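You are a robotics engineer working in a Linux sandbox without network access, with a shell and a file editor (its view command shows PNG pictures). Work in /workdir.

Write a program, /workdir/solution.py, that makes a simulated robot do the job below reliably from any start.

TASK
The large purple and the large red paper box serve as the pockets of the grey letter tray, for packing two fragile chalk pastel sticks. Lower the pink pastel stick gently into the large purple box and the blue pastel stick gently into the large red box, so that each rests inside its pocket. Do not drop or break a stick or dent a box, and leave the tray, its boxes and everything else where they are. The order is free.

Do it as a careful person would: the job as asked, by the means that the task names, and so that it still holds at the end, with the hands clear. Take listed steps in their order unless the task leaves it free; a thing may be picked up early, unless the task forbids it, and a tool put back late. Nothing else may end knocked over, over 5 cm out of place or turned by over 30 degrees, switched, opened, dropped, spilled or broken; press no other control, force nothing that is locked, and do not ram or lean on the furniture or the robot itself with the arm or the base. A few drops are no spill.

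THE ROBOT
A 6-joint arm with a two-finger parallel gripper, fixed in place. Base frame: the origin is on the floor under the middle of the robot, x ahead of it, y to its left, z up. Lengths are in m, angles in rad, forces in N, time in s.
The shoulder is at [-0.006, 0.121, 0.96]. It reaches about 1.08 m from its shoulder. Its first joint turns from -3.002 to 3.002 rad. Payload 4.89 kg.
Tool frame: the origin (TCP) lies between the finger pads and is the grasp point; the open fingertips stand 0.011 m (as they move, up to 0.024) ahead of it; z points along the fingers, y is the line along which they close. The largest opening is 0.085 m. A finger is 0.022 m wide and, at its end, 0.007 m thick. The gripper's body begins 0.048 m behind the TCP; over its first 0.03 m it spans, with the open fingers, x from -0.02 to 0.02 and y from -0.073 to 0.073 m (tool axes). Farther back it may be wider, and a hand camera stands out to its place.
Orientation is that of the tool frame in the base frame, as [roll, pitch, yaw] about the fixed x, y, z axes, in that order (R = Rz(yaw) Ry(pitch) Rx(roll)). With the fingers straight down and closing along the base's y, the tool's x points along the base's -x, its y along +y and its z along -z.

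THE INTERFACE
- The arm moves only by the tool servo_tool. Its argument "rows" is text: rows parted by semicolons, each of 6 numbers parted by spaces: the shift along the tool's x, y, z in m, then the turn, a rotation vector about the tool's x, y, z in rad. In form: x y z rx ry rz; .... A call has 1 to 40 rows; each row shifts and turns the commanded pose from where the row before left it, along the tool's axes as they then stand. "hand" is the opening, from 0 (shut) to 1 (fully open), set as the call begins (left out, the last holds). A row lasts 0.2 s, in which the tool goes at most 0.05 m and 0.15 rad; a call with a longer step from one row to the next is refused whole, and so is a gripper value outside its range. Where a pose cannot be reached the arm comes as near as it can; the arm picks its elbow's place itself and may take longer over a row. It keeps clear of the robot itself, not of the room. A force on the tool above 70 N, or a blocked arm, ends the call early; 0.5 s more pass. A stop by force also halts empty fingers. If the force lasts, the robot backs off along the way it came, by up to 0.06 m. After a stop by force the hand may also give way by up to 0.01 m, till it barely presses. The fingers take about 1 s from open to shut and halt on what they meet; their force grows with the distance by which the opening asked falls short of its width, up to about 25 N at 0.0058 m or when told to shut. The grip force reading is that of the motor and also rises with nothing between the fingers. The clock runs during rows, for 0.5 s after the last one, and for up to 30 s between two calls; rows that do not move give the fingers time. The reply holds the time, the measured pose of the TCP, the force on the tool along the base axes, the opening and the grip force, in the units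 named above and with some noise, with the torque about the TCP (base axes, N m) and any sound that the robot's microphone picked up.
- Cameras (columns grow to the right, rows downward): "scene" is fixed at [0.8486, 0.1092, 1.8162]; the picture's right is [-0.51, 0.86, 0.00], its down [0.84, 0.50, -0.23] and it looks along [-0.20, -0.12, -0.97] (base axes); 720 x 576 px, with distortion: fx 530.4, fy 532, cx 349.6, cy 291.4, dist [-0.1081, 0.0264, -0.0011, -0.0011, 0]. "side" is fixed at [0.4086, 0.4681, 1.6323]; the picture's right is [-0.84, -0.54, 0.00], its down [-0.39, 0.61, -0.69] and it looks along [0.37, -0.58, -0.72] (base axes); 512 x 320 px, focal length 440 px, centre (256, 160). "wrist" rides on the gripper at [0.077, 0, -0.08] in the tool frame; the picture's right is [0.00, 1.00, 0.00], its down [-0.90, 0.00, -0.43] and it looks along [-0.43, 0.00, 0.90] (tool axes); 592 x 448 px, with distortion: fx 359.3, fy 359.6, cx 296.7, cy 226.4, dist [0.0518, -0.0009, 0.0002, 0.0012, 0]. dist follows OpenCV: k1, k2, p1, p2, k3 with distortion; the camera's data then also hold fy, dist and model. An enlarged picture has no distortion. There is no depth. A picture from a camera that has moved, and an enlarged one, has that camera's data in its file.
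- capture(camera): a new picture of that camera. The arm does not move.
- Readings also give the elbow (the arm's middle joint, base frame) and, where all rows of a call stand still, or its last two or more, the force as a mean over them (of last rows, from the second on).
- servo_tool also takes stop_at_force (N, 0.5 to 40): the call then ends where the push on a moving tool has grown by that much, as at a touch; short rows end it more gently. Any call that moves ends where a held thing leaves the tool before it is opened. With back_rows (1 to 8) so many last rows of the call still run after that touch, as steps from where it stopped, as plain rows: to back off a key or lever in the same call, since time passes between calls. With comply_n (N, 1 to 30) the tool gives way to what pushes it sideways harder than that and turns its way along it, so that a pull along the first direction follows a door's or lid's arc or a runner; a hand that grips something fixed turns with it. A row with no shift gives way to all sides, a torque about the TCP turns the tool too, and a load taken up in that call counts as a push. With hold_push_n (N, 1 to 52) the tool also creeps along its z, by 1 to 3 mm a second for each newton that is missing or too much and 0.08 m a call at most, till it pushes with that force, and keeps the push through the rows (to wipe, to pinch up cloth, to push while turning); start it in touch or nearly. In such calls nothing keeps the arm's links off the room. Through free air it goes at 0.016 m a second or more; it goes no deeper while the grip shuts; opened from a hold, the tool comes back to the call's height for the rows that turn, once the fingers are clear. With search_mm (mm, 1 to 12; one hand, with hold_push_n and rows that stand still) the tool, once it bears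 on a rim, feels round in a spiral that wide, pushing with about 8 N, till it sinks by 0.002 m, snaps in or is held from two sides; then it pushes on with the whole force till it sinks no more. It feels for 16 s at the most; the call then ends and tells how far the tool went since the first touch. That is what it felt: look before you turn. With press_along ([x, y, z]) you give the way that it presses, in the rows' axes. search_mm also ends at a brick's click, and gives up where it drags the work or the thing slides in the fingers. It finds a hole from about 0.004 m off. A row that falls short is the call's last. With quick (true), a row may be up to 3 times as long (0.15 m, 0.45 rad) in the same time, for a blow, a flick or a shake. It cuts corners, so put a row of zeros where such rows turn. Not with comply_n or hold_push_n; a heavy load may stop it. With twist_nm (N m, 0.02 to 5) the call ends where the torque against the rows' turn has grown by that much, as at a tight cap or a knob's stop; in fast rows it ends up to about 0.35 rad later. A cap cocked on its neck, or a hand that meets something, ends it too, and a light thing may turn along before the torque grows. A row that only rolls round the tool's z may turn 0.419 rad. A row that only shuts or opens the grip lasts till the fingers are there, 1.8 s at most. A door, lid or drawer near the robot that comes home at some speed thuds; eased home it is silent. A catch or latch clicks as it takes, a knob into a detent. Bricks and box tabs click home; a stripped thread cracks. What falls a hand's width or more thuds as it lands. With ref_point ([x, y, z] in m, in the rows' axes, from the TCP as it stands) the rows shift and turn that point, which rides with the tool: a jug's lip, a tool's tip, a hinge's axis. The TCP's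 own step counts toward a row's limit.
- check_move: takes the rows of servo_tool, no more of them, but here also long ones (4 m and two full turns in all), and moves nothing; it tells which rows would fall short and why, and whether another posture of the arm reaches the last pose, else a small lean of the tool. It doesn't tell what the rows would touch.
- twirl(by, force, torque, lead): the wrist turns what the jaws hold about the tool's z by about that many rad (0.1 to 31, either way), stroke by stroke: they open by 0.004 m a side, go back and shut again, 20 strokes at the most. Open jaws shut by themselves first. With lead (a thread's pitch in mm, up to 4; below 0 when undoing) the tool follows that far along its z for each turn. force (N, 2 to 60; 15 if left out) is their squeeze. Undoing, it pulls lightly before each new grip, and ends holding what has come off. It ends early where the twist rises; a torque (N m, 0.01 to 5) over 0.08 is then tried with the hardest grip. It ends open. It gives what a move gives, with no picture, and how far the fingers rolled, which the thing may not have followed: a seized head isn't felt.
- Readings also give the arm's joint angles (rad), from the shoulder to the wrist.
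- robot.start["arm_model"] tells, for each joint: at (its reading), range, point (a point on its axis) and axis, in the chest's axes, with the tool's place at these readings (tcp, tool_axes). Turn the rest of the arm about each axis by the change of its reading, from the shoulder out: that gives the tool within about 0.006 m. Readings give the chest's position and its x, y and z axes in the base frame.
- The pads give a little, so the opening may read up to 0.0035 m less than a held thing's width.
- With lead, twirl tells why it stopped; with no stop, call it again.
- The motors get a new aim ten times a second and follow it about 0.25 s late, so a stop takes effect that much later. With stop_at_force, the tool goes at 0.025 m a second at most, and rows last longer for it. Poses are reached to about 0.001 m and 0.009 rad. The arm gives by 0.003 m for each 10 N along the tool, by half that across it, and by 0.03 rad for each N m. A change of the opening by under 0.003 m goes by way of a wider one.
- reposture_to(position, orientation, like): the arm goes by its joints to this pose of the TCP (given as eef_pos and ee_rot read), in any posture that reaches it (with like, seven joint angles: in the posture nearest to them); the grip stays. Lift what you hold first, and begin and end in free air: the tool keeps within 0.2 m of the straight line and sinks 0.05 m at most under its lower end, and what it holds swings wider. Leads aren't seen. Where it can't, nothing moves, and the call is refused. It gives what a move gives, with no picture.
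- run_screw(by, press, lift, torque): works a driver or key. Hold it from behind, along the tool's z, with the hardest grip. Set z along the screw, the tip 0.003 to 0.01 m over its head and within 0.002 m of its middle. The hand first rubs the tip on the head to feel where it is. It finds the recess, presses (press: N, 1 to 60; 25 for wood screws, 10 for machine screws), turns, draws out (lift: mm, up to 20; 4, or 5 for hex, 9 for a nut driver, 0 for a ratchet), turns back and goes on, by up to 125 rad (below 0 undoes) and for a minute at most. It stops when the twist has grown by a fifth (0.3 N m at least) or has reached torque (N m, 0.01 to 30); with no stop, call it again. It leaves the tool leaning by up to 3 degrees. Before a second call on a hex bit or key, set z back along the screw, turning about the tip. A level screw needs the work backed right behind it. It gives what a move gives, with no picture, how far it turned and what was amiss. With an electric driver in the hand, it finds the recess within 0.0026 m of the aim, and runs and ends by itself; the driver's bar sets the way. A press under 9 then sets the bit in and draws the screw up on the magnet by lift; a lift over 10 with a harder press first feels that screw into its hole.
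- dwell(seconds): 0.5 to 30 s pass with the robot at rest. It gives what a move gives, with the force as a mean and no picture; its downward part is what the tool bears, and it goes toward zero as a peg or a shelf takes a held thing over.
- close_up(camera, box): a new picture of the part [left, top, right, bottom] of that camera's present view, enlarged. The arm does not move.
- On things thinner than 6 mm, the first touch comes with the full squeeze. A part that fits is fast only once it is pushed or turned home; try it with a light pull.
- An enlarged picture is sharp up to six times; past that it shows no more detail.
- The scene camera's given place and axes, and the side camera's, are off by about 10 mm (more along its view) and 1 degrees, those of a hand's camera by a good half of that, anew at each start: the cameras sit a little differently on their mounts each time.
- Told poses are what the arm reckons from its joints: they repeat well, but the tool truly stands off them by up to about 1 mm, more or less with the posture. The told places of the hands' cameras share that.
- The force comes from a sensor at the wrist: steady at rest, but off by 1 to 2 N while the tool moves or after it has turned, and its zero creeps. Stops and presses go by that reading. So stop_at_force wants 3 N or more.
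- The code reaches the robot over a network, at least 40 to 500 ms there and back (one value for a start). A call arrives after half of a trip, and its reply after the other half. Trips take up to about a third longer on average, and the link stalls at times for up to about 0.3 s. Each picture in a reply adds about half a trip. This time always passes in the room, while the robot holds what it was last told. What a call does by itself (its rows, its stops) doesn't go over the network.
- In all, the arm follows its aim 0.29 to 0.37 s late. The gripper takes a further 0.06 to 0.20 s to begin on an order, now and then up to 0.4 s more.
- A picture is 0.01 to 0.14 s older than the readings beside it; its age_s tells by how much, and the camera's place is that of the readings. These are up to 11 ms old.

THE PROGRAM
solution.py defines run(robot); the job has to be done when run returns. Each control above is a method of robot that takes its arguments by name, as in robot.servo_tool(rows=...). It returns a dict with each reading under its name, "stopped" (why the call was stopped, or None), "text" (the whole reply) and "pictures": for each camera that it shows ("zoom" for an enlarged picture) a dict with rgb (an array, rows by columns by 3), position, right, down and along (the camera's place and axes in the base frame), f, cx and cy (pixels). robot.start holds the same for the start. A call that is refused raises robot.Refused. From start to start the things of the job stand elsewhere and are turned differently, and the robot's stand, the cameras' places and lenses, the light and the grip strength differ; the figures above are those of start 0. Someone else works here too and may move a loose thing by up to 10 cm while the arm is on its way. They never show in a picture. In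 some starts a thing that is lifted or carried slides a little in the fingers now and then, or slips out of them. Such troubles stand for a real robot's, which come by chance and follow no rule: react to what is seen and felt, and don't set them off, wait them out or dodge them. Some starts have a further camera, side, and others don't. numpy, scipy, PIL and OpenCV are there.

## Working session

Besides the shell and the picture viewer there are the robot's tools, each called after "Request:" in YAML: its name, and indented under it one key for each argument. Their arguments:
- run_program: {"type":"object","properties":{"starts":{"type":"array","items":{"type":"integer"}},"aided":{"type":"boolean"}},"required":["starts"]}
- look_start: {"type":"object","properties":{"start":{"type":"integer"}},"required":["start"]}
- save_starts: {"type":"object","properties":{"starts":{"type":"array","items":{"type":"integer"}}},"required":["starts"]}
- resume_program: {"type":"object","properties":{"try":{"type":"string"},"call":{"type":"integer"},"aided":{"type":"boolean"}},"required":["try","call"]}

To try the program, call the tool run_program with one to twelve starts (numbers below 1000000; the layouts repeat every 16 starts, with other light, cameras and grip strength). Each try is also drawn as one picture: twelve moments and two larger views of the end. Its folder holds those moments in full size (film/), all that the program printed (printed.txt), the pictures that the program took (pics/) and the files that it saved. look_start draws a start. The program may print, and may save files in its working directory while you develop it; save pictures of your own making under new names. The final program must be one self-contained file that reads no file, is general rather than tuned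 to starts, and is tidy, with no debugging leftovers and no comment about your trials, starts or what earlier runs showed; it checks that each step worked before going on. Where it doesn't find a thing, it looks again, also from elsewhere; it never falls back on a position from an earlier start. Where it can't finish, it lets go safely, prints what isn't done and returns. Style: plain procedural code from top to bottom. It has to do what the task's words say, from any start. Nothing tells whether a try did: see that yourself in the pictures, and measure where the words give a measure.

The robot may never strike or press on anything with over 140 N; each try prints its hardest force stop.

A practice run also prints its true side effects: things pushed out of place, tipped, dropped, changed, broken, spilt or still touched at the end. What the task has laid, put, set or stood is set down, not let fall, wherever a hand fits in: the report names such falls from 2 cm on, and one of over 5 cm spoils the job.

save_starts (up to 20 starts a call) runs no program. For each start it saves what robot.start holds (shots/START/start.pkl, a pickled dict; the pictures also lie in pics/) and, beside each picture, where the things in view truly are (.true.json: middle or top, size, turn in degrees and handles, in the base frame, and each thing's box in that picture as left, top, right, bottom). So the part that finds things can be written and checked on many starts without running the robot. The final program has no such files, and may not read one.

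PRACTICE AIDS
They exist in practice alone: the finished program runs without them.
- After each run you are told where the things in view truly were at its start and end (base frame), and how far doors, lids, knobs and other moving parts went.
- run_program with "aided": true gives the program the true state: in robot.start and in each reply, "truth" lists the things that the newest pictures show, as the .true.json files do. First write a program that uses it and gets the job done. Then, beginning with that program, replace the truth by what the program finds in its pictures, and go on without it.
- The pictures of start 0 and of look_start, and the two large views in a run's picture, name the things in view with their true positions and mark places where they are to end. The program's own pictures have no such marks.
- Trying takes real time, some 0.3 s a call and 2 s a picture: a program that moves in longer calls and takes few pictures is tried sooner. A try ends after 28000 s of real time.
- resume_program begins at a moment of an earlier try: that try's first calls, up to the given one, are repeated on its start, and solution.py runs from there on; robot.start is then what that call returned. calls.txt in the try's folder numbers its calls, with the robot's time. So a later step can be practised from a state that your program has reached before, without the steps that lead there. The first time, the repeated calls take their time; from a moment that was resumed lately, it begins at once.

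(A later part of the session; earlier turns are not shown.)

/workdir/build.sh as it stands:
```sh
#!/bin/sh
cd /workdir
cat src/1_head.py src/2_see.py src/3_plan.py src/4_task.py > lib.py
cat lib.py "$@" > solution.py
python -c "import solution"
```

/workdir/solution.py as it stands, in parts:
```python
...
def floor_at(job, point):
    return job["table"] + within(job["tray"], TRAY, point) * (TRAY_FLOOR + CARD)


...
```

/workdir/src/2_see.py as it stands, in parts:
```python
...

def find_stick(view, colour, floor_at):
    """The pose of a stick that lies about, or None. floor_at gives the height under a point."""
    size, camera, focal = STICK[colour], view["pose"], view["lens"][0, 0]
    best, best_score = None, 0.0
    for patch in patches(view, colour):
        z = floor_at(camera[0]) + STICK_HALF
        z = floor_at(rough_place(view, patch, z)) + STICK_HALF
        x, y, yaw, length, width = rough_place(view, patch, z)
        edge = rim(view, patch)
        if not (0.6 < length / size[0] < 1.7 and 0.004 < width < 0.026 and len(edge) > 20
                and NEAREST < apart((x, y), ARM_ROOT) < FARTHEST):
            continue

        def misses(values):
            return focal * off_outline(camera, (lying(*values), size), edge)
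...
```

Request:
run_program:
  starts: [20000,20017,20034,20051,20068,20085,20102,20119,20136,20153,20170,20187]

```text
start 20000: the program ran to its end; ended at 167 s after 80 calls; force stops 0; side effects: none; picture: runs/017_start20000/film.png
truly, at the start (base frame, m): pink pastel stick middle [0.785, -0.14, 0.755], turned 0.0 degrees; purple large paper box middle [0.89, 0.03, 0.772], turned -90.0 degrees; blue pastel stick middle [0.809, -0.399, 0.755], turned 142.0 degrees; red large paper box middle [0.89, 0.17, 0.772], turned -90.0 degrees
truly, at the end (base frame, m): pink pastel stick middle [0.89, 0.029, 0.76], turned 45.0 degrees; purple large paper box middle [0.89, 0.03, 0.772], turned -90.0 degrees; blue pastel stick middle [0.888, 0.17, 0.76], turned -180.0 degrees; red large paper box middle [0.89, 0.169, 0.772], turned -90.0 degrees
Done: the blue stick lies in the red box.
Done: the pink stick lies in the purple box.

start 20017: the program ran to its end; ended at 204 s after 84 calls; force stops 0; side effects: none; picture: runs/017_start20017/film.png
truly, at the start (base frame, m): pink pastel stick middle [0.889, -0.241, 0.755], turned -121.0 degrees; purple large paper box middle [0.94, 0.03, 0.772], turned -90.0 degrees; blue pastel stick middle [0.959, -0.154, 0.755], turned 37.0 degrees; red large paper box middle [0.94, 0.17, 0.772], turned -90.0 degrees
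truly, at the end (base frame, m): pink pastel stick middle [0.939, 0.03, 0.76], turned -135.0 degrees; purple large paper box middle [0.94, 0.03, 0.772], turned -90.0 degrees; blue pastel stick middle [0.939, 0.169, 0.76], turned 45.0 degrees; red large paper box middle [0.94, 0.17, 0.772], turned -90.0 degrees
Done: the blue stick lies in the red box.
Done: the pink stick lies in the purple box.

start 20034: the program ran to its end; ended at 186 s after 78 calls; force stops 0; side effects: none; picture: runs/017_start20034/film.png
truly, at the start (base frame, m): pink pastel stick middle [0.835, -0.38, 0.755], turned -63.0 degrees; purple large paper box middle [0.84, -0.02, 0.772], turned -90.0 degrees; blue pastel stick middle [0.852, -0.449, 0.755], turned 166.0 degrees; red large paper box middle [0.84, 0.12, 0.772], turned -90.0 degrees; letter tray middle [0.84, 0.05, 0.782], turned 0.0 degrees
truly, at the end (base frame, m): pink pastel stick middle [0.839, -0.02, 0.76], turned -45.0 degrees; purple large paper box middle [0.84, -0.02, 0.772], turned -90.0 degrees; blue pastel stick middle [0.839, 0.119, 0.76], turned -135.0 degrees; red large paper box middle [0.84, 0.12, 0.772], turned -90.0 degrees; letter tray middle [0.84, 0.05, 0.782], turned 0.0 degrees
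Done: the blue stick lies in the red box.
Done: the pink stick lies in the purple box.

start 20051: the program ran to its end; ended at 179 s after 80 calls; force stops 0; side effects: none; picture: runs/017_start20051/film.png
truly, at the start (base frame, m): pink pastel stick middle [0.885, -0.227, 0.755], turned 45.0 degrees; purple large paper box middle [0.64, -0.02, 0.772], turned -90.0 degrees; blue pastel stick middle [0.778, -0.187, 0.755], turned -172.0 degrees; red large paper box middle [0.64, 0.12, 0.772], turned -90.0 degrees; letter tray middle [0.64, 0.05, 0.782], turned 0.0 degrees
truly, at the end (base frame, m): pink pastel stick middle [0.64, -0.02, 0.76], turned 45.0 degrees; purple large paper box middle [0.64, -0.02, 0.772], turned -90.0 degrees; blue pastel stick middle [0.64, 0.119, 0.76], turned -135.0 degrees; red large paper box middle [0.64, 0.12, 0.772], turned -90.0 degrees; letter tray middle [0.64, 0.05, 0.782], turned 0.0 degrees
Done: the blue stick lies in the red box.
Done: the pink stick lies in the purple box.

start 20068: the program ran to its end; ended at 188 s after 82 calls; force stops 0; side effects: none; picture: runs/017_start20068/film.png
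truly, at the start (base frame, m): pink pastel stick middle [0.863, -0.407, 0.755], turned -30.0 degrees; purple large paper box middle [0.89, -0.02, 0.772], turned -90.0 degrees; blue pastel stick middle [0.79, -0.285, 0.755], turned -98.0 degrees; red large paper box middle [0.89, 0.12, 0.772], turned -90.0 degrees
truly, at the end (base frame, m): pink pastel stick middle [0.889, -0.019, 0.76], turned -45.0 degrees; purple large paper box middle [0.89, -0.02, 0.772], turned -90.0 degrees; blue pastel stick middle [0.891, 0.121, 0.76], turned -90.0 degrees; red large paper box middle [0.89, 0.12, 0.772], turned -90.0 degrees
Done: the blue stick lies in the red box.
Done: the pink stick lies in the purple box.

start 20085: the program ran to its end; ended at 162 s after 75 calls; force stops 0; side effects: none; picture: runs/017_start20085/film.png
truly, at the start (base frame, m): pink pastel stick middle [0.929, -0.249, 0.755], turned 150.0 degrees; purple large paper box middle [0.89, 0.03, 0.772], turned -90.0 degrees; blue pastel stick middle [0.815, -0.154, 0.755], turned 141.0 degrees; red large paper box middle [0.89, 0.17, 0.772], turned -90.0 degrees; letter tray middle [0.89, 0.1, 0.782], turned 0.0 degrees
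truly, at the end (base frame, m): pink pastel stick middle [0.89, 0.031, 0.76], turned 135.0 degrees; purple large paper box middle [0.89, 0.03, 0.772], turned -90.0 degrees; blue pastel stick middle [0.89, 0.171, 0.76], turned 180.0 degrees; red large paper box middle [0.89, 0.17, 0.772], turned -90.0 degrees; letter tray middle [0.89, 0.1, 0.782], turned 0.0 degrees
Done: the blue stick lies in the red box.
Done: the pink stick lies in the purple box.

start 20102: the program ran to its end; ended at 167 s after 76 calls; force stops 0; side effects: none; picture: runs/017_start20102/film.png
truly, at the start (base frame, m): pink pastel stick middle [0.706, 0.576, 0.755], turned -124.0 degrees; purple large paper box middle [0.396, 0.58, 0.772], turned -45.0 degrees; blue pastel stick middle [0.618, 0.472, 0.755], turned 130.0 degrees; red large paper box middle [0.297, 0.679, 0.772], turned -45.0 degrees; letter tray middle [0.346, 0.629, 0.782], turned 45.0 degrees
truly, at the end (base frame, m): pink pastel stick middle [0.396, 0.58, 0.76], turned -90.0 degrees; purple large paper box middle [0.396, 0.58, 0.772], turned -45.0 degrees; blue pastel stick middle [0.297, 0.68, 0.76], turned -180.0 degrees; red large paper box middle [0.297, 0.679, 0.772], turned -45.0 degrees; letter tray middle [0.346, 0.629, 0.782], turned 45.0 degrees
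truly, parts that move: ink pad lid turns from 0 (shut) to 180 (open) degrees: 180 at the start, 180 to 180 on the way, 180 at the end
Done: the blue stick lies in the red box.
Done: the pink stick lies in the purple box.

start 20119: the program ran to its end; ended at 153 s after 73 calls; force stops 0; side effects: none; picture: runs/017_start20119/film.png
truly, at the start (base frame, m): pink pastel stick middle [0.86, -0.244, 0.755], turned -58.0 degrees; purple large paper box middle [0.94, -0.02, 0.772], turned -90.0 degrees; blue pastel stick middle [0.851, -0.313, 0.755], turned 88.0 degrees; red large paper box middle [0.94, 0.12, 0.772], turned -90.0 degrees
truly, at the end (base frame, m): pink pastel stick middle [0.939, -0.019, 0.76], turned -45.0 degrees; purple large paper box middle [0.94, -0.02, 0.772], turned -90.0 degrees; blue pastel stick middle [0.939, 0.12, 0.76], turned 135.0 degrees; red large paper box middle [0.94, 0.12, 0.772], turned -90.0 degrees
Done: the blue stick lies in the red box.
Done: the pink stick lies in the purple box.

start 20136: the program ran to its end; ended at 155 s after 75 calls; force stops 0; side effects: none; picture: runs/017_start20136/film.png
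truly, at the start (base frame, m): pink pastel stick middle [0.754, 0.508, 0.755], turned 168.0 degrees; purple large paper box middle [0.467, 0.509, 0.772], turned -45.0 degrees; blue pastel stick middle [0.737, 0.438, 0.755], turned 0.0 degrees; red large paper box middle [0.368, 0.608, 0.772], turned -45.0 degrees
truly, at the end (base frame, m): pink pastel stick middle [0.466, 0.508, 0.76], turned 180.0 degrees; purple large paper box middle [0.467, 0.509, 0.772], turned -45.0 degrees; blue pastel stick middle [0.366, 0.608, 0.76], turned 45.0 degrees; red large paper box middle [0.368, 0.608, 0.772], turned -45.0 degrees
Done: the blue stick lies in the red box.
Done: the pink stick lies in the purple box.

start 20153: the program ran to its end; ended at 169 s after 74 calls; force stops 0; side effects: none; picture: runs/017_start20153/film.png
truly, at the start (base frame, m): pink pastel stick middle [0.901, -0.353, 0.755], turned -68.0 degrees; purple large paper box middle [0.89, 0.08, 0.772], turned -90.0 degrees; blue pastel stick middle [0.879, -0.243, 0.755], turned -58.0 degrees; red large paper box middle [0.89, 0.22, 0.772], turned -90.0 degrees
truly, at the end (base frame, m): pink pastel stick middle [0.889, 0.08, 0.76], turned -45.0 degrees; purple large paper box middle [0.89, 0.08, 0.772], turned -90.0 degrees; blue pastel stick middle [0.89, 0.22, 0.76], turned -45.0 degrees; red large paper box middle [0.89, 0.22, 0.772], turned -90.0 degrees
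Done: the blue stick lies in the red box.
Done: the pink stick lies in the purple box.

start 20170: the program ran to its end; ended at 168 s after 74 calls; force stops 0; side effects: none; picture: runs/017_start20170/film.png
truly, at the start (base frame, m): pink pastel stick middle [0.98, -0.218, 0.755], turned 40.0 degrees; purple large paper box middle [0.89, 0.03, 0.772], turned -90.0 degrees; blue pastel stick middle [0.817, -0.186, 0.755], turned -94.0 degrees; red large paper box middle [0.89, 0.17, 0.772], turned -90.0 degrees
truly, at the end (base frame, m): pink pastel stick middle [0.889, 0.029, 0.76], turned 45.0 degrees; purple large paper box middle [0.89, 0.03, 0.772], turned -90.0 degrees; blue pastel stick middle [0.889, 0.171, 0.76], turned -45.0 degrees; red large paper box middle [0.89, 0.17, 0.772], turned -90.0 degrees
truly, parts that move: ink pad lid turns from 0 (shut) to 180 (open) degrees: 180 at the start, 180 to 180 on the way, 180 at the end
Done: the blue stick lies in the red box.
Done: the pink stick lies in the purple box.

start 20187: the program ran to its end; ended at 177 s after 76 calls; force stops 0; side effects: none; picture: runs/017_start20187/film.png
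truly, at the start (base frame, m): pink pastel stick middle [1.014, -0.066, 0.755], turned -151.0 degrees; purple large paper box middle [0.84, 0.08, 0.772], turned -90.0 degrees; blue pastel stick middle [0.831, -0.152, 0.755], turned -127.0 degrees; red large paper box middle [0.84, 0.22, 0.772], turned -90.0 degrees
truly, at the end (base frame, m): pink pastel stick middle [0.839, 0.08, 0.76], turned -135.0 degrees; purple large paper box middle [0.84, 0.08, 0.772], turned -90.0 degrees; blue pastel stick middle [0.84, 0.22, 0.76], turned -90.0 degrees; red large paper box middle [0.84, 0.22, 0.772], turned -90.0 degrees
Done: the blue stick lies in the red box.
Done: the pink stick lies in the purple box.
```

View /workdir/runs/017_start20187/film.png

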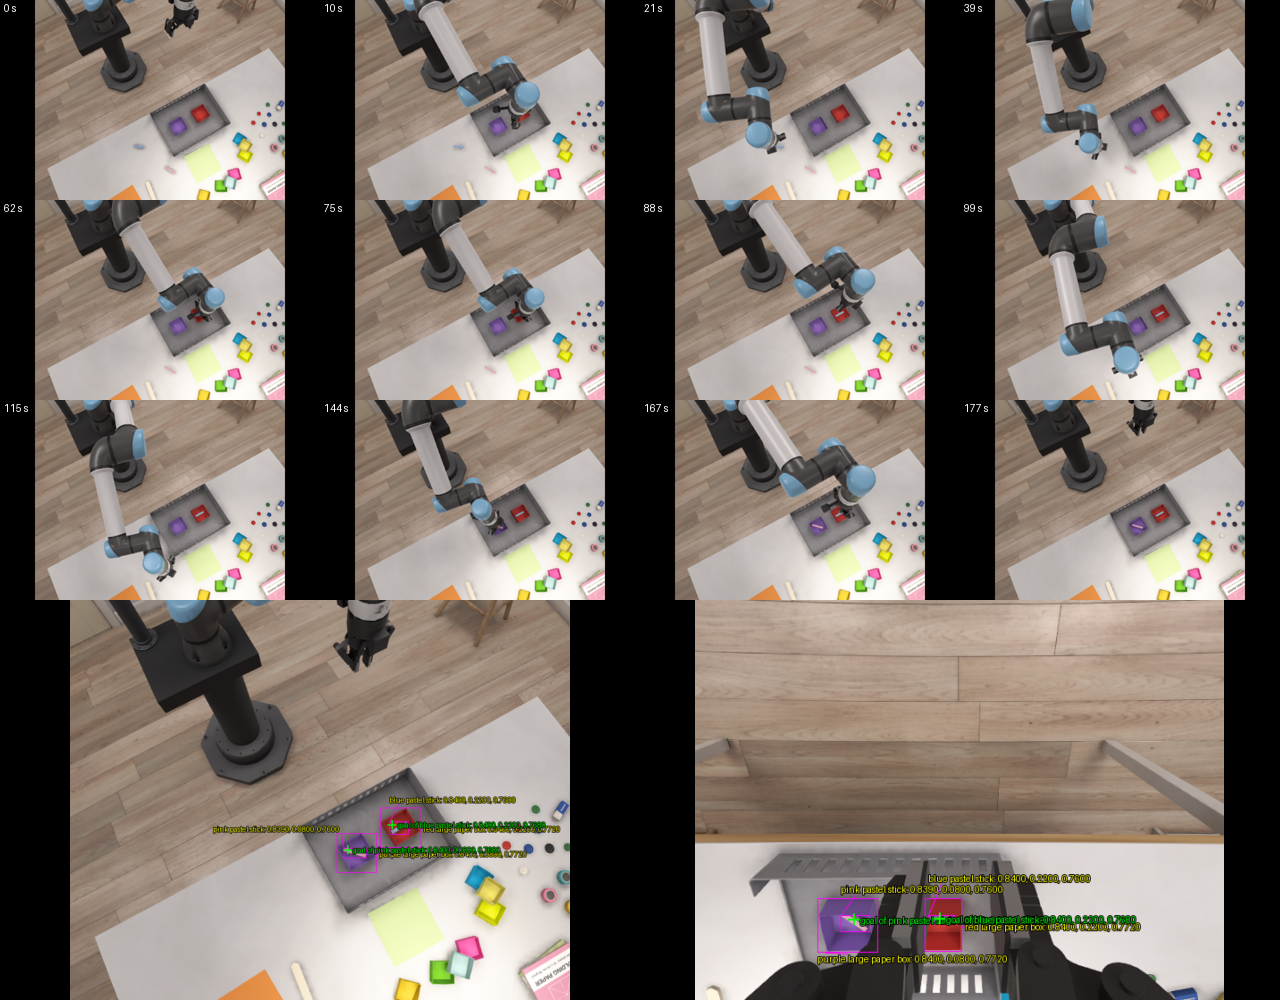

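```bash
cd /workdir && ls runs/017_start20187 runs/017_start20187/film && cat runs/017_start20187/printed.txt && head -c 1500 runs/017_start20187/calls.txt; python - <<'E'
import ast,re,collections
s=open('solution.py').read()
t=ast.parse(s)
names=[n.name for n in t.body if isinstance(n,ast.FunctionDef)]
for n in t.body:
    if isinstance(n,ast.Assign):
        for x in ast.walk(n.targets[0]):
            if isinstance(x,ast.Name): names.append(x.id)
used=collections.Counter(x.id for x in ast.walk(t) if isinstance(x,ast.Name) and isinstance(x.ctx,ast.Load))
print('unused',[n for n in names if not used[n]])
print('maxlen',max(map(len,s.split('\n'))), len(s.split('\n')))
for f in ast.walk(t):
    if isinstance(f,ast.FunctionDef):
        loads={x.id for x in ast.walk(f) if isinstance(x,ast.Name) and isinstance(x.ctx,ast.Load)}
        st={x.id for x in ast.walk(f) if isinstance(x,ast.Name) and isinstance(x.ctx,ast.Store)}|{a.arg for a in f.args.args}
        if st-loads-{'_'}: print(f.name, st-loads)
        if st & set(names): print('shadow',f.name, st&set(names))
E
```

```text
runs/017_start20187:
calls.txt
film
film.png
pics
printed.txt
solution.py

runs/017_start20187/film:
00_0s.png
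01_10s.png
02_21s.png
03_39s.png
04_62s.png
05_75s.png
06_88s.png
07_99s.png
08_115s.png
09_144s.png
10_167s.png
11_177s.png
Done: the blue stick lies in the red box.
Done: the pink stick lies in the purple box.
1 1.5 s servo_tool
2 1.7 s capture
3 2.1 s capture
4 6.1 s servo_tool
5 6.3 s capture
6 10.1 s servo_tool
7 10.3 s capture
8 16.1 s servo_tool
9 16.3 s capture
10 21.1 s servo_tool
11 21.3 s capture
12 26.4 s servo_tool
13 29.3 s servo_tool
14 29.5 s capture
15 31.9 s servo_tool
16 32.1 s capture
17 33.9 s servo_tool
18 39.1 s servo_tool
19 41.1 s servo_tool
20 43.9 s servo_tool
21 44.1 s capture
22 52.3 s servo_tool
23 52.5 s capture
24 54.6 s servo_tool
25 62.2 s servo_tool
26 63.8 s servo_tool
27 65.3 s servo_tool
28 66.9 s servo_tool
29 68.5 s servo_tool
30 70.1 s servo_tool
31 71.7 s servo_tool
32 73.3 s servo_tool
33 74.8 s servo_tool
34 76.4 s servo_tool
35 78.0 s servo_tool
36 80.0 s servo_tool
37 84.0 s servo_tool
38 88.4 s servo_tool
39 88.6 s capture
40 93.2 s servo_tool
41 93.4 s capture
42 98.6 s servo_tool
43 98.8 s capture
44 102.5 s servo_tool
45 105.5 s servo_tool
46 105.7 s capture
47 108.2 s servo_tool
48 108.3 s capture
49 110.1 s servo_tool
50 115.3 s servo_tool
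51 117.3 s servo_tool
52 120.1 s servo_tool
53 120.3 s capture
54 126.7 s servo_tool
55 126.9 s capture
56 129.0 s servo_tool
57 136.4 s servo_tool
58 138.0 s servo_tool
59 139.6 s servo_tool
60 141.2 s servo_tool
61 142.8 s servo_tool
62 144.3 s servo_tool
63 145.9 s servo_tool
64 147.5 s servo_tool
65 149.1 s servo_tool
66 151.5 s servo_tool
67 155.5 s servo_tool
68 159.2 s servo_tool
69 159.5 s capture
70 162.2 s servo_tool
71 162.4 s capture
72 167.3 s servo_tool
73 167.5 s capture
74 172.3 s unused ['run']
maxlen 100 1008
shadow find_stick {'floor_at'}
```

```bash
cd /workdir && cat montage.py moves.py; ls shots | tr '\n' ' '; ls runs/017_start20187/pics | tr '\n' ' '; cat shots/0/pics/*scene.true.json | head -40
```

```text
import sys,cv2,numpy as np
def montage(files,out,cols,scale=1.0):
    ims=[cv2.imread(f) if isinstance(f,str) else f for f in files]
    ims=[cv2.resize(i,None,fx=scale,fy=scale,interpolation=cv2.INTER_AREA if scale<1 else cv2.INTER_CUBIC) for i in ims]
    h=max(i.shape[0] for i in ims);w=max(i.shape[1] for i in ims)
    rows=(len(ims)+cols-1)//cols
    M=np.zeros((rows*h,cols*w,3),np.uint8)
    for k,i in enumerate(ims):
        M[(k//cols)*h:(k//cols)*h+i.shape[0],(k%cols)*w:(k%cols)*w+i.shape[1]]=i
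    cv2.imwrite(out,M)
if __name__=='__main__':
    montage(sys.argv[4:],sys.argv[1],int(sys.argv[2]),float(sys.argv[3]))
import re,glob,json
from lib import *
def layout(i):
    T={t['name'].split()[0]:t for t in json.load(open(f'shots/{i%16}/pics/000_scene.true.json'))['things'][:4]}
    P={c:lying(*t['centre'],np.radians(t['yaw'])) for c,t in T.items()}
    job=dict(boxes={c:P[c] for c in('red','purple')},sticks={c:P[c] for c in STICK},held=None,fumbles=0);job['row']=dict(job['boxes']);place_tray(job);job['table']=.75
    return job
if __name__=='__main__':
  for f in sorted(glob.glob('runs/0[1-9]*/trace.txt')):
    job=layout(int(re.search(r'start(\d+)',f)[1]));last={};done=set()
    for l in open(f):
        if l.startswith('look'):
            for c,x,y,a in re.findall(r'(pink|blue):<(\S+) (\S+) \S+ y(\S+)',l): last[c]=lying(float(x)/1e3,float(y)/1e3,.755,np.radians(float(a)))
        m=re.match(r'pick (\w+) -> True',l)
        if m and m[1] not in done:
            c=m[1];done.add(c);o=job['sticks'][c]
            if apart(last[c][0],o[0])>.01: print(f[5:-10],c,np.round((last[c][0]-o[0])[:2]*1e3),'r %.3f->%.3f gap %.3f'%(apart(o[0],ARM_ROOT),apart(last[c][0],ARM_ROOT),clearance([(last[c],STICK[c])],obstacles(job,c))))
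0 1 10 11 12 13 14 15 16 17 18 19 2 20 21 22 23 24 25 26 27 28 29 3 30 31 32 33 34 35 36 37 38 39 4 40 41 42 43 44 45 46 47 48 49 5 50 51 52 53 54 55 56 57 58 59 6 60 61 62 63 64 65 66 67 68 69 7 70 71 72 73 74 75 76 77 78 79 8 9 000_scene.json 000_scene.png 000_side.json 000_side.png 000_wrist.json 000_wrist.png 002_scene.json 002_scene.png 003_wrist.json 003_wrist.png 005_wrist.json 005_wrist.png 008_wrist.json 008_wrist.png 011_wrist.json 011_wrist.png 014_wrist.json 014_wrist.png 018_wrist.json 018_wrist.png 021_wrist.json 021_wrist.png 027_wrist.json 027_wrist.png 030_wrist.json 030_wrist.png 051_wrist.json 051_wrist.png 053_wrist.json 053_wrist.png 057_wrist.json 057_wrist.png 061_wrist.json 061_wrist.png 063_wrist.json 063_wrist.png 069_wrist.json 069_wrist.png 072_wrist.json 072_wrist.png 089_wrist.json 089_wrist.png 091_wrist.json 091_wrist.png 094_wrist.json 094_wrist.png 096_wrist.json 096_wrist.png {"time_s": 0.0, "things": [{"name": "pink pastel stick", "centre": [0.785, -0.14, 0.755], "size": [0.06, 0.01, 0.01], "yaw": 0.0, "tilt": 0, "foot_top_z": [0.75, 0.76], "box": [255, 310, 275, 339]}, {"name": "purple large paper box", "centre": [0.89, 0.03, 0.772], "size": [0.074, 0.075, 0.036], "yaw": -90.0, "tilt": 0, "foot_top_z": [0.754, 0.79], "box": [278, 386, 332, 440]}, {"name": "blue pastel stick", "centre": [0.809, -0.399, 0.755], "size": [0.052, 0.01, 0.01], "yaw": 142.0, "tilt": 0, "foot_top_z": [0.75, 0.76], "box": [146, 264, 171, 278]}, {"name": "red large paper box", "centre": [0.89, 0.17, 0.772], "size": [0.075, 0.074, 0.036], "yaw": -90.0, "tilt": 0, "foot_top_z": [0.754, 0.79], "box": [341, 425, 395, 480]}]}
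```

```bash
cd /workdir && cat > ends.py <<'E'
import sys,glob,cv2,numpy as np
ims=[]
for d in sorted(glob.glob(sys.argv[1])):
    for f in sorted(glob.glob(d+'/pics/*wrist.png'))[-1:]:
        im=cv2.resize(cv2.imread(f),(370,280),interpolation=cv2.INTER_AREA)
        cv2.putText(im,d.split('start')[-1],(4,16),0,.55,(0,255,255),2);ims.append(im)
while len(ims)%4: ims.append(ims[0]*0)
cv2.imwrite('view/ends.png',np.vstack([np.hstack(ims[i:i+4]) for i in range(0,len(ims),4)]))
E
python ends.py 'runs/017*'
```

```text
(no output)
```

View /workdir/view/ends.png

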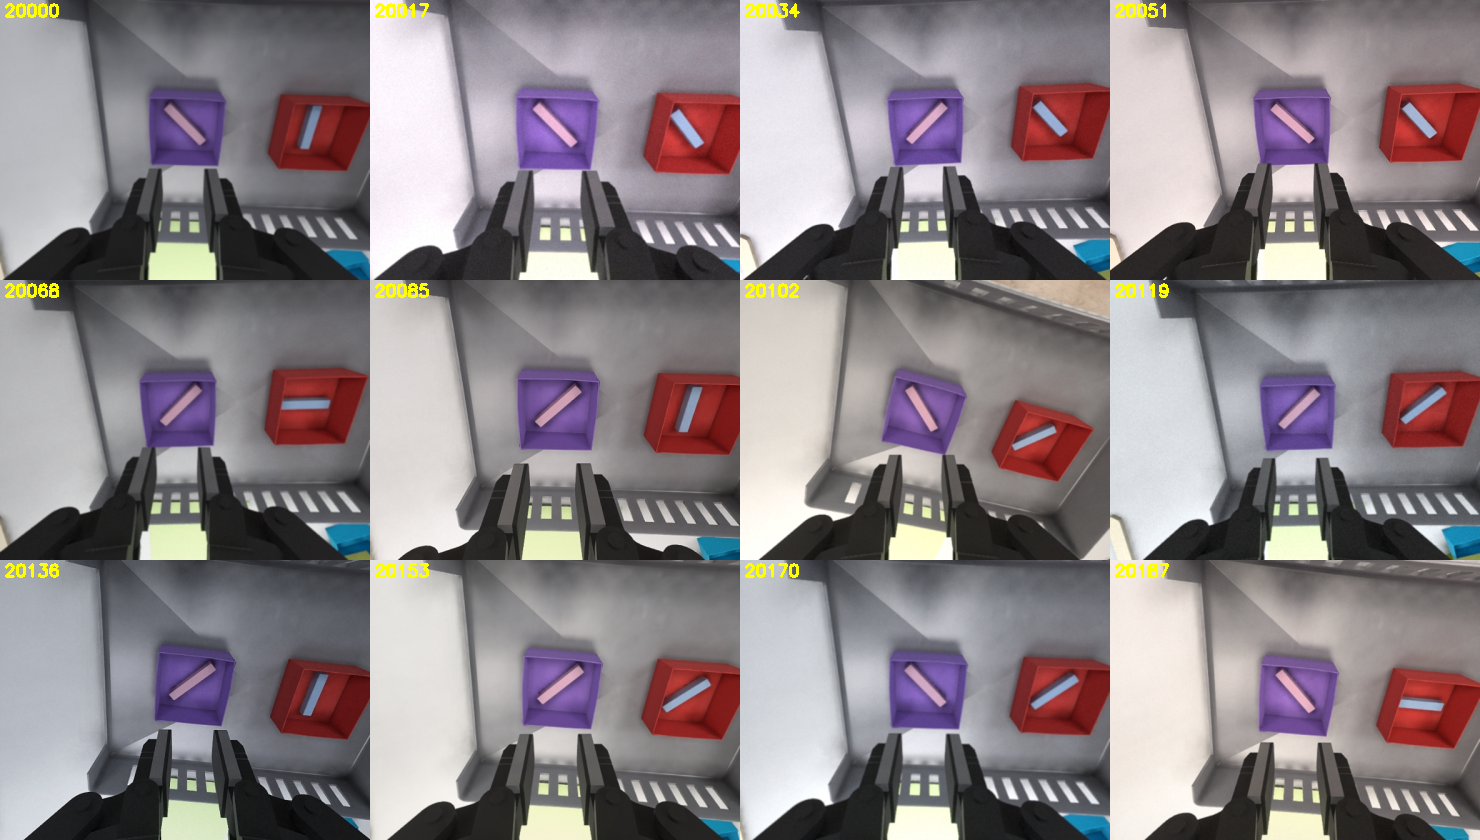

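```bash
cd /workdir && python montage.py view/lay.png 4 0.6 $(for i in $(seq 0 15); do echo shots/$i/pics/000_scene.png; done)
```

```text
(no output)
```

View /workdir/view/lay.png

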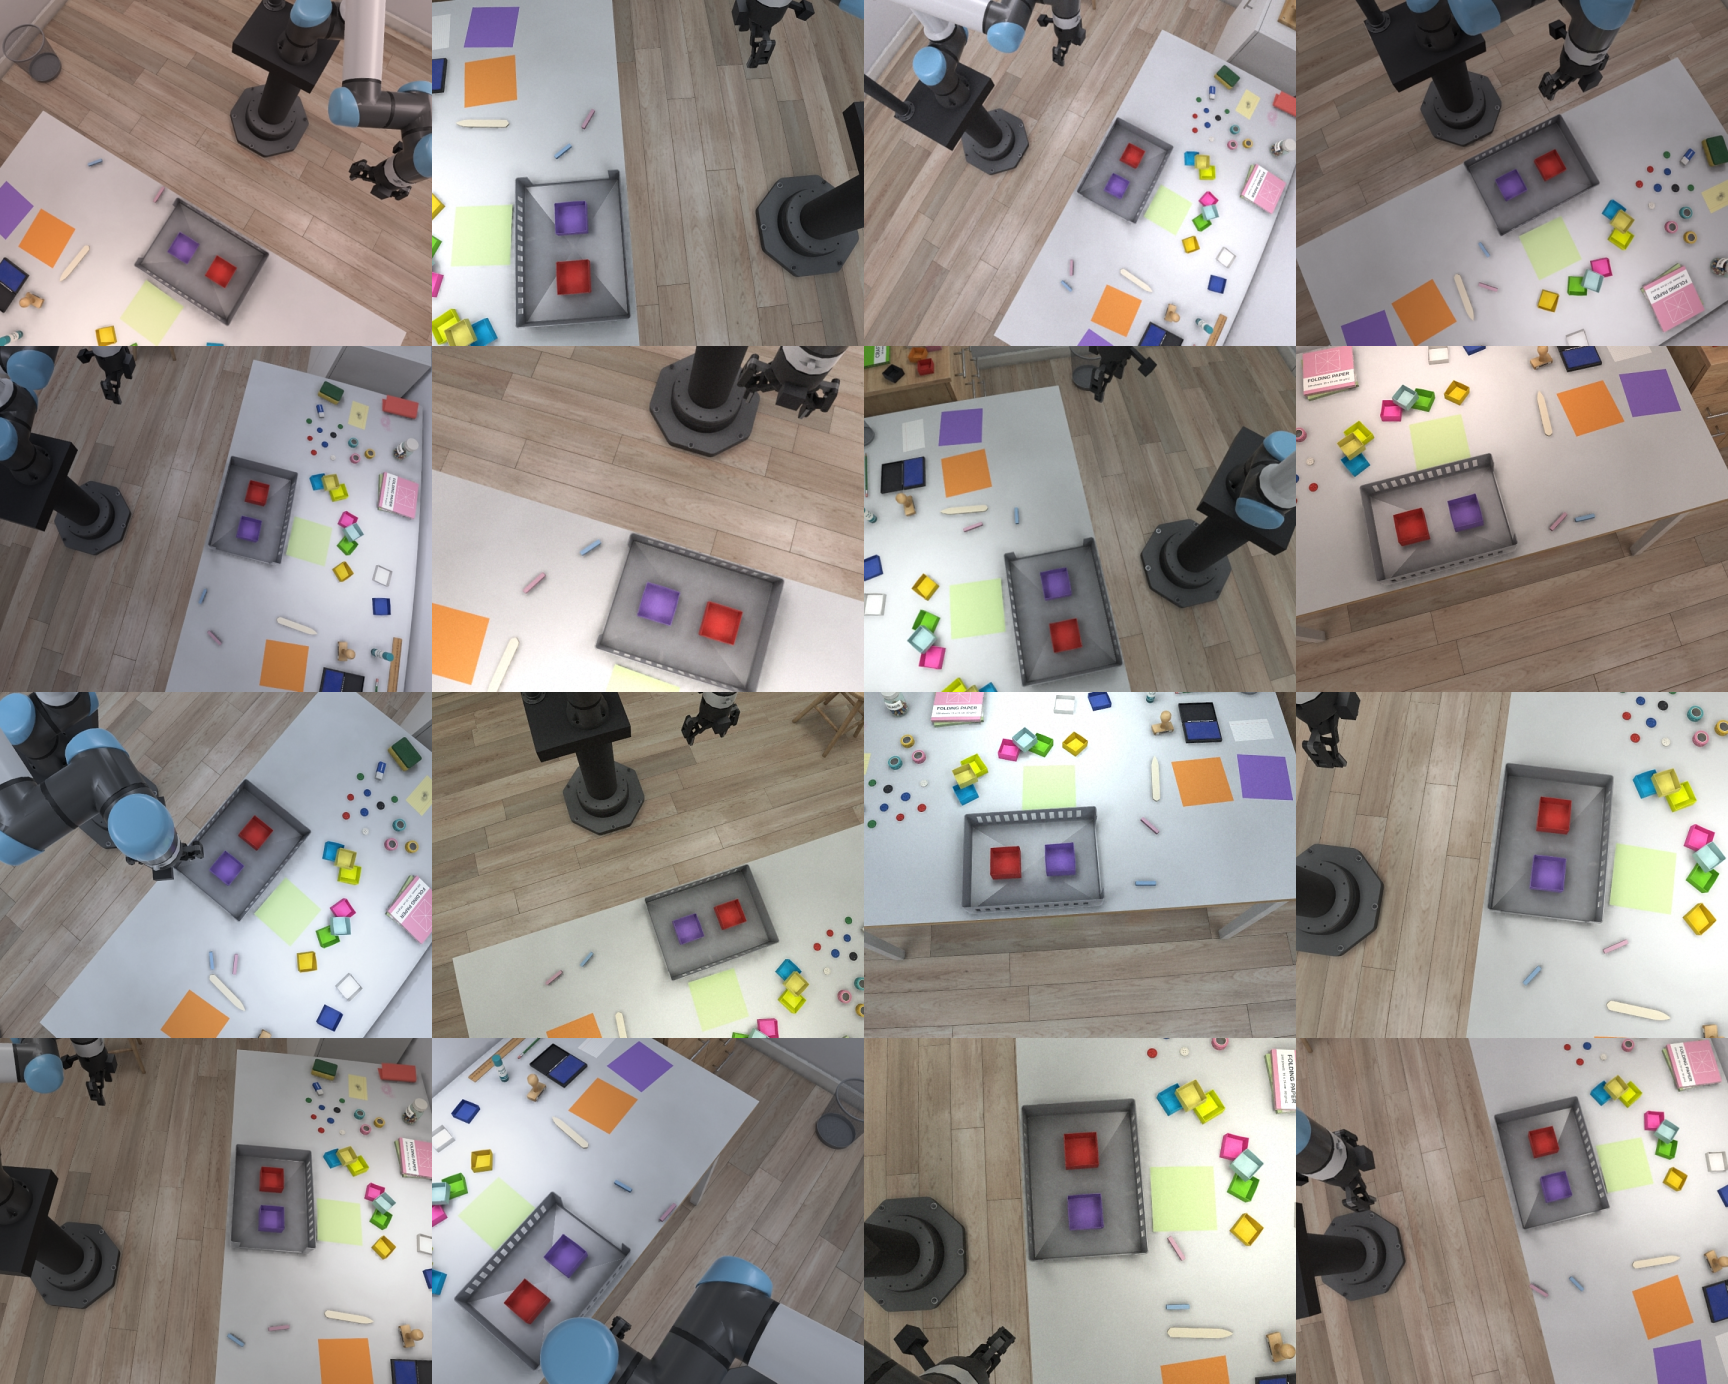

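```bash
cd /workdir && python - <<'E'
p='src/2_see.py';s=open(p).read()
s=s.replace('''def find_stick(view, colour, floor_at):
    """The pose of a stick that lies about, or None. floor_at gives the height under a point."""''','''def find_stick(view, colour, ground):
    """The pose of a stick that lies about, or None. ground gives the height under a point."""''')
s=s.replace("z = floor_at(camera[0])","z = ground(camera[0])").replace("z = floor_at(rough_place","z = ground(rough_place")
assert 'floor_at' not in s
open(p,'w').write(s)
E
./build.sh && (python -m pyflakes solution.py; python -m pycodestyle --max-line-length=100 solution.py) 2>&1 | head; grep -n -B3 -A1 '^# -----' solution.py | cat -A | cut -c1-70 | head -50
```

```text
python3.13: No module named pyflakes
python3.13: No module named pycodestyle
51-CORNERS = np.array(list(itertools.product((-0.5, 0.5), repeat=3)))$
52-$
53-$
54:# ---------------------------------------------------------------- 
55-$
--$
118-    return blocks$
119-$
120-$
121:# ----------------------------------------------------------------
122-$
--$
254-               for seen in (patch, grown(patch, 1)))$
255-$
256-$
257:# ----------------------------------------------------------------
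258-$
--$
445-$
446-$
447-$
448:# ----------------------------------------------------------------
449-$
--$
660-    return None$
661-$
662-$
663:# ----------------------------------------------------------------
664-$
--$
707-    return goal is not None and rise(job) and move(job, goal, FAST
708-$
709-$
710:# ----------------------------------------------------------------
711-$
--$
860-            and points[:, 2].max() < box[0][2] + BOX[2] / 2)$
861-$
862-$
863:# ----------------------------------------------------------------
864-$
```

```bash
cd /workdir && python - <<'E'
p='src/2_see.py';s=open(p).read().rstrip('\n')+'\n\n'
open(p,'w').write(s)
p='src/3_plan.py';s='\n'+open(p).read().lstrip('\n')
open(p,'w').write(s)
E
./build.sh && python -c "
s=open('solution.py').read(); print('\n\n\n\n' in s, s.count('\n\n\n# ---'), s.count('# ---'), repr(s[-60:]))"; grep -n -i -E 'truth|open\(|pickle|trial|start [0-9]|debug' solution.py; md5sum solution.py
```

```text
False 7 7 'e {colour} stick was not seen to lie in the {pocket} box.")\n'
4112c9f82b22eab0eb80c998b6d23004  solution.py
```

Request:
run_program:
  starts: [32012,32029,32046,32063,48012,48029,48046,48063,64003,64024,64038,64059]

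```text
start 32012: the program ran to its end; ended at 169 s after 78 calls; force stops 0; side effects: none; picture: runs/018_start32012/film.png
truly, at the start (base frame, m): pink pastel stick middle [0.92, -0.297, 0.755], turned 10.0 degrees; purple large paper box middle [0.89, 0.03, 0.772], turned -90.0 degrees; blue pastel stick middle [0.798, -0.339, 0.755], turned -30.0 degrees; red large paper box middle [0.89, 0.17, 0.772], turned -90.0 degrees
truly, at the end (base frame, m): pink pastel stick middle [0.889, 0.029, 0.76], turned 45.0 degrees; purple large paper box middle [0.89, 0.03, 0.772], turned -90.0 degrees; blue pastel stick middle [0.89, 0.17, 0.76], turned 0.0 degrees; red large paper box middle [0.891, 0.17, 0.772], turned -90.0 degrees
Done: the blue stick lies in the red box.
Done: the pink stick lies in the purple box.

start 32029: the program ran to its end; ended at 229 s after 86 calls; force stops 0; side effects: none; picture: runs/018_start32029/film.png
truly, at the start (base frame, m): pink pastel stick middle [0.711, -0.225, 0.755], turned 87.0 degrees; purple large paper box middle [0.84, 0.03, 0.772], turned -90.0 degrees; blue pastel stick middle [0.851, -0.213, 0.755], turned -174.0 degrees; red large paper box middle [0.84, 0.17, 0.772], turned -90.0 degrees
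truly, at the end (base frame, m): pink pastel stick middle [0.84, 0.03, 0.76], turned 135.0 degrees; purple large paper box middle [0.84, 0.03, 0.772], turned -90.0 degrees; blue pastel stick middle [0.84, 0.17, 0.76], turned 180.0 degrees; red large paper box middle [0.84, 0.17, 0.772], turned -90.0 degrees
Done: the blue stick lies in the red box.
Done: the pink stick lies in the purple box.

start 32046: the program ran to its end; ended at 176 s after 75 calls; force stops 0; side effects: none; picture: runs/018_start32046/film.png
truly, at the start (base frame, m): pink pastel stick middle [0.675, 0.585, 0.755], turned 163.0 degrees; purple large paper box middle [0.467, 0.509, 0.772], turned -45.0 degrees; blue pastel stick middle [0.761, 0.488, 0.755], turned 42.0 degrees; red large paper box middle [0.368, 0.608, 0.772], turned -45.0 degrees
truly, at the end (base frame, m): pink pastel stick middle [0.466, 0.508, 0.76], turned 180.0 degrees; purple large paper box middle [0.467, 0.509, 0.772], turned -45.0 degrees; blue pastel stick middle [0.368, 0.608, 0.76], turned 90.0 degrees; red large paper box middle [0.368, 0.608, 0.772], turned -45.0 degrees
truly, parts that move: ink pad lid turns from 0 (shut) to 180 (open) degrees: 180 at the start, 180 to 180 on the way, 180 at the end
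Done: the blue stick lies in the red box.
Done: the pink stick lies in the purple box.

start 32063: the program ran to its end; ended at 162 s after 71 calls; force stops 0; side effects: none; picture: runs/018_start32063/film.png
truly, at the start (base frame, m): pink pastel stick middle [0.819, -0.298, 0.755], turned -45.0 degrees; purple large paper box middle [0.94, -0.02, 0.772], turned -90.0 degrees; blue pastel stick middle [0.93, -0.307, 0.755], turned 121.0 degrees; red large paper box middle [0.94, 0.12, 0.772], turned -90.0 degrees
truly, at the end (base frame, m): pink pastel stick middle [0.939, -0.02, 0.76], turned -45.0 degrees; purple large paper box middle [0.94, -0.02, 0.772], turned -90.0 degrees; blue pastel stick middle [0.94, 0.121, 0.76], turned 135.0 degrees; red large paper box middle [0.94, 0.12, 0.772], turned -90.0 degrees
Done: the blue stick lies in the red box.
Done: the pink stick lies in the purple box.

start 48012: the program ran to its end; ended at 155 s after 74 calls; force stops 0; side effects: none; picture: runs/018_start48012/film.png
truly, at the start (base frame, m): pink pastel stick middle [0.92, -0.297, 0.755], turned 10.0 degrees; purple large paper box middle [0.89, 0.03, 0.772], turned -90.0 degrees; blue pastel stick middle [0.798, -0.339, 0.755], turned -30.0 degrees; red large paper box middle [0.89, 0.17, 0.772], turned -90.0 degrees
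truly, at the end (base frame, m): pink pastel stick middle [0.888, 0.029, 0.76], turned 45.0 degrees; purple large paper box middle [0.89, 0.03, 0.772], turned -90.0 degrees; blue pastel stick middle [0.889, 0.17, 0.76], turned 0.0 degrees; red large paper box middle [0.89, 0.17, 0.772], turned -90.0 degrees
Done: the blue stick lies in the red box.
Done: the pink stick lies in the purple box.

start 48029: the program ran to its end; ended at 200 s after 78 calls; force stops 0; side effects: none; picture: runs/018_start48029/film.png
truly, at the start (base frame, m): pink pastel stick middle [0.711, -0.225, 0.755], turned 87.0 degrees; purple large paper box middle [0.84, 0.03, 0.772], turned -90.0 degrees; blue pastel stick middle [0.851, -0.213, 0.755], turned -174.0 degrees; red large paper box middle [0.84, 0.17, 0.772], turned -90.0 degrees
truly, at the end (base frame, m): pink pastel stick middle [0.84, 0.03, 0.76], turned 135.0 degrees; purple large paper box middle [0.84, 0.03, 0.772], turned -90.0 degrees; blue pastel stick middle [0.84, 0.17, 0.76], turned -135.0 degrees; red large paper box middle [0.84, 0.17, 0.772], turned -90.0 degrees
Done: the blue stick lies in the red box.
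Done: the pink stick lies in the purple box.

start 48046: the program ran to its end; ended at 166 s after 76 calls; force stops 0; side effects: none; picture: runs/018_start48046/film.png
truly, at the start (base frame, m): pink pastel stick middle [0.675, 0.585, 0.755], turned 163.0 degrees; purple large paper box middle [0.467, 0.509, 0.772], turned -45.0 degrees; blue pastel stick middle [0.761, 0.488, 0.755], turned 42.0 degrees; red large paper box middle [0.368, 0.608, 0.772], turned -45.0 degrees; letter tray middle [0.417, 0.559, 0.782], turned 45.0 degrees
truly, at the end (base frame, m): pink pastel stick middle [0.466, 0.509, 0.76], turned 180.0 degrees; purple large paper box middle [0.468, 0.509, 0.772], turned -45.0 degrees; blue pastel stick middle [0.368, 0.607, 0.76], turned 90.0 degrees; red large paper box middle [0.368, 0.608, 0.772], turned -45.0 degrees; letter tray middle [0.417, 0.559, 0.782], turned 45.0 degrees
Done: the blue stick lies in the red box.
Done: the pink stick lies in the purple box.

start 48063: the program ran to its end; ended at 178 s after 72 calls; force stops 0; side effects: none; picture: runs/018_start48063/film.png
truly, at the start (base frame, m): pink pastel stick middle [0.819, -0.298, 0.755], turned -45.0 degrees; purple large paper box middle [0.94, -0.02, 0.772], turned -90.0 degrees; blue pastel stick middle [0.93, -0.307, 0.755], turned 121.0 degrees; red large paper box middle [0.94, 0.12, 0.772], turned -90.0 degrees
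truly, at the end (base frame, m): pink pastel stick middle [0.939, -0.02, 0.76], turned -45.0 degrees; purple large paper box middle [0.94, -0.02, 0.772], turned -90.0 degrees; blue pastel stick middle [0.939, 0.121, 0.76], turned 135.0 degrees; red large paper box middle [0.94, 0.12, 0.772], turned -90.0 degrees
Done: the blue stick lies in the red box.
Done: the pink stick lies in the purple box.

start 64003: the program ran to its end; ended at 202 s after 78 calls; force stops 0; side effects: none; picture: runs/018_start64003/film.png
truly, at the start (base frame, m): pink pastel stick middle [0.885, -0.227, 0.755], turned 45.0 degrees; purple large paper box middle [0.64, -0.02, 0.772], turned -90.0 degrees; blue pastel stick middle [0.778, -0.187, 0.755], turned -172.0 degrees; red large paper box middle [0.64, 0.12, 0.772], turned -90.0 degrees
truly, at the end (base frame, m): pink pastel stick middle [0.639, -0.021, 0.76], turned 45.0 degrees; purple large paper box middle [0.64, -0.02, 0.772], turned -90.0 degrees; blue pastel stick middle [0.64, 0.119, 0.76], turned -135.0 degrees; red large paper box middle [0.64, 0.12, 0.772], turned -90.0 degrees
truly, parts that move: ink pad lid turns from 0 (shut) to 180 (open) degrees: 180 at the start, 180 to 180 on the way, 180 at the end
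Done: the blue stick lies in the red box.
Done: the pink stick lies in the purple box.

start 64024: the program ran to its end; ended at 201 s after 79 calls; force stops 0; side effects: none; picture: runs/018_start64024/film.png
truly, at the start (base frame, m): pink pastel stick middle [0.754, 0.508, 0.755], turned 168.0 degrees; purple large paper box middle [0.467, 0.509, 0.772], turned -45.0 degrees; blue pastel stick middle [0.737, 0.438, 0.755], turned 0.0 degrees; red large paper box middle [0.368, 0.608, 0.772], turned -45.0 degrees
truly, at the end (base frame, m): pink pastel stick middle [0.465, 0.509, 0.76], turned 180.0 degrees; purple large paper box middle [0.467, 0.509, 0.772], turned -45.0 degrees; blue pastel stick middle [0.367, 0.608, 0.76], turned 45.0 degrees; red large paper box middle [0.368, 0.608, 0.772], turned -45.0 degrees
truly, parts that move: ink pad lid turns from 0 (shut) to 180 (open) degrees: 180 at the start, 180 to 180 on the way, 180 at the end
Done: the blue stick lies in the red box.
Done: the pink stick lies in the purple box.

start 64038: the program ran to its end; ended at 184 s after 76 calls; force stops 0; side effects: none; picture: runs/018_start64038/film.png
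truly, at the start (base frame, m): pink pastel stick middle [0.706, 0.576, 0.755], turned -124.0 degrees; purple large paper box middle [0.396, 0.58, 0.772], turned -45.0 degrees; blue pastel stick middle [0.618, 0.472, 0.755], turned 130.0 degrees; red large paper box middle [0.297, 0.679, 0.772], turned -45.0 degrees; letter tray middle [0.346, 0.629, 0.782], turned 45.0 degrees
truly, at the end (base frame, m): pink pastel stick middle [0.396, 0.579, 0.76], turned -90.0 degrees; purple large paper box middle [0.396, 0.58, 0.772], turned -45.0 degrees; blue pastel stick middle [0.298, 0.679, 0.76], turned -180.0 degrees; red large paper box middle [0.297, 0.679, 0.772], turned -45.0 degrees; letter tray middle [0.346, 0.629, 0.782], turned 45.0 degrees
truly, parts that move: ink pad lid turns from 0 (shut) to 180 (open) degrees: 180 at the start, 180 to 180 on the way, 180 at the end
Done: the blue stick lies in the red box.
Done: the pink stick lies in the purple box.

start 64059: the program ran to its end; ended at 171 s after 78 calls; force stops 0; side effects: none; picture: runs/018_start64059/film.png
truly, at the start (base frame, m): pink pastel stick middle [1.014, -0.066, 0.755], turned -151.0 degrees; purple large paper box middle [0.84, 0.08, 0.772], turned -90.0 degrees; blue pastel stick middle [0.831, -0.152, 0.755], turned -127.0 degrees; red large paper box middle [0.84, 0.22, 0.772], turned -90.0 degrees
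truly, at the end (base frame, m): pink pastel stick middle [0.839, 0.079, 0.76], turned -135.0 degrees; purple large paper box middle [0.84, 0.08, 0.772], turned -90.0 degrees; blue pastel stick middle [0.841, 0.22, 0.76], turned -90.0 degrees; red large paper box middle [0.84, 0.22, 0.772], turned -90.0 degrees
Done: the blue stick lies in the red box.
Done: the pink stick lies in the purple box.
```

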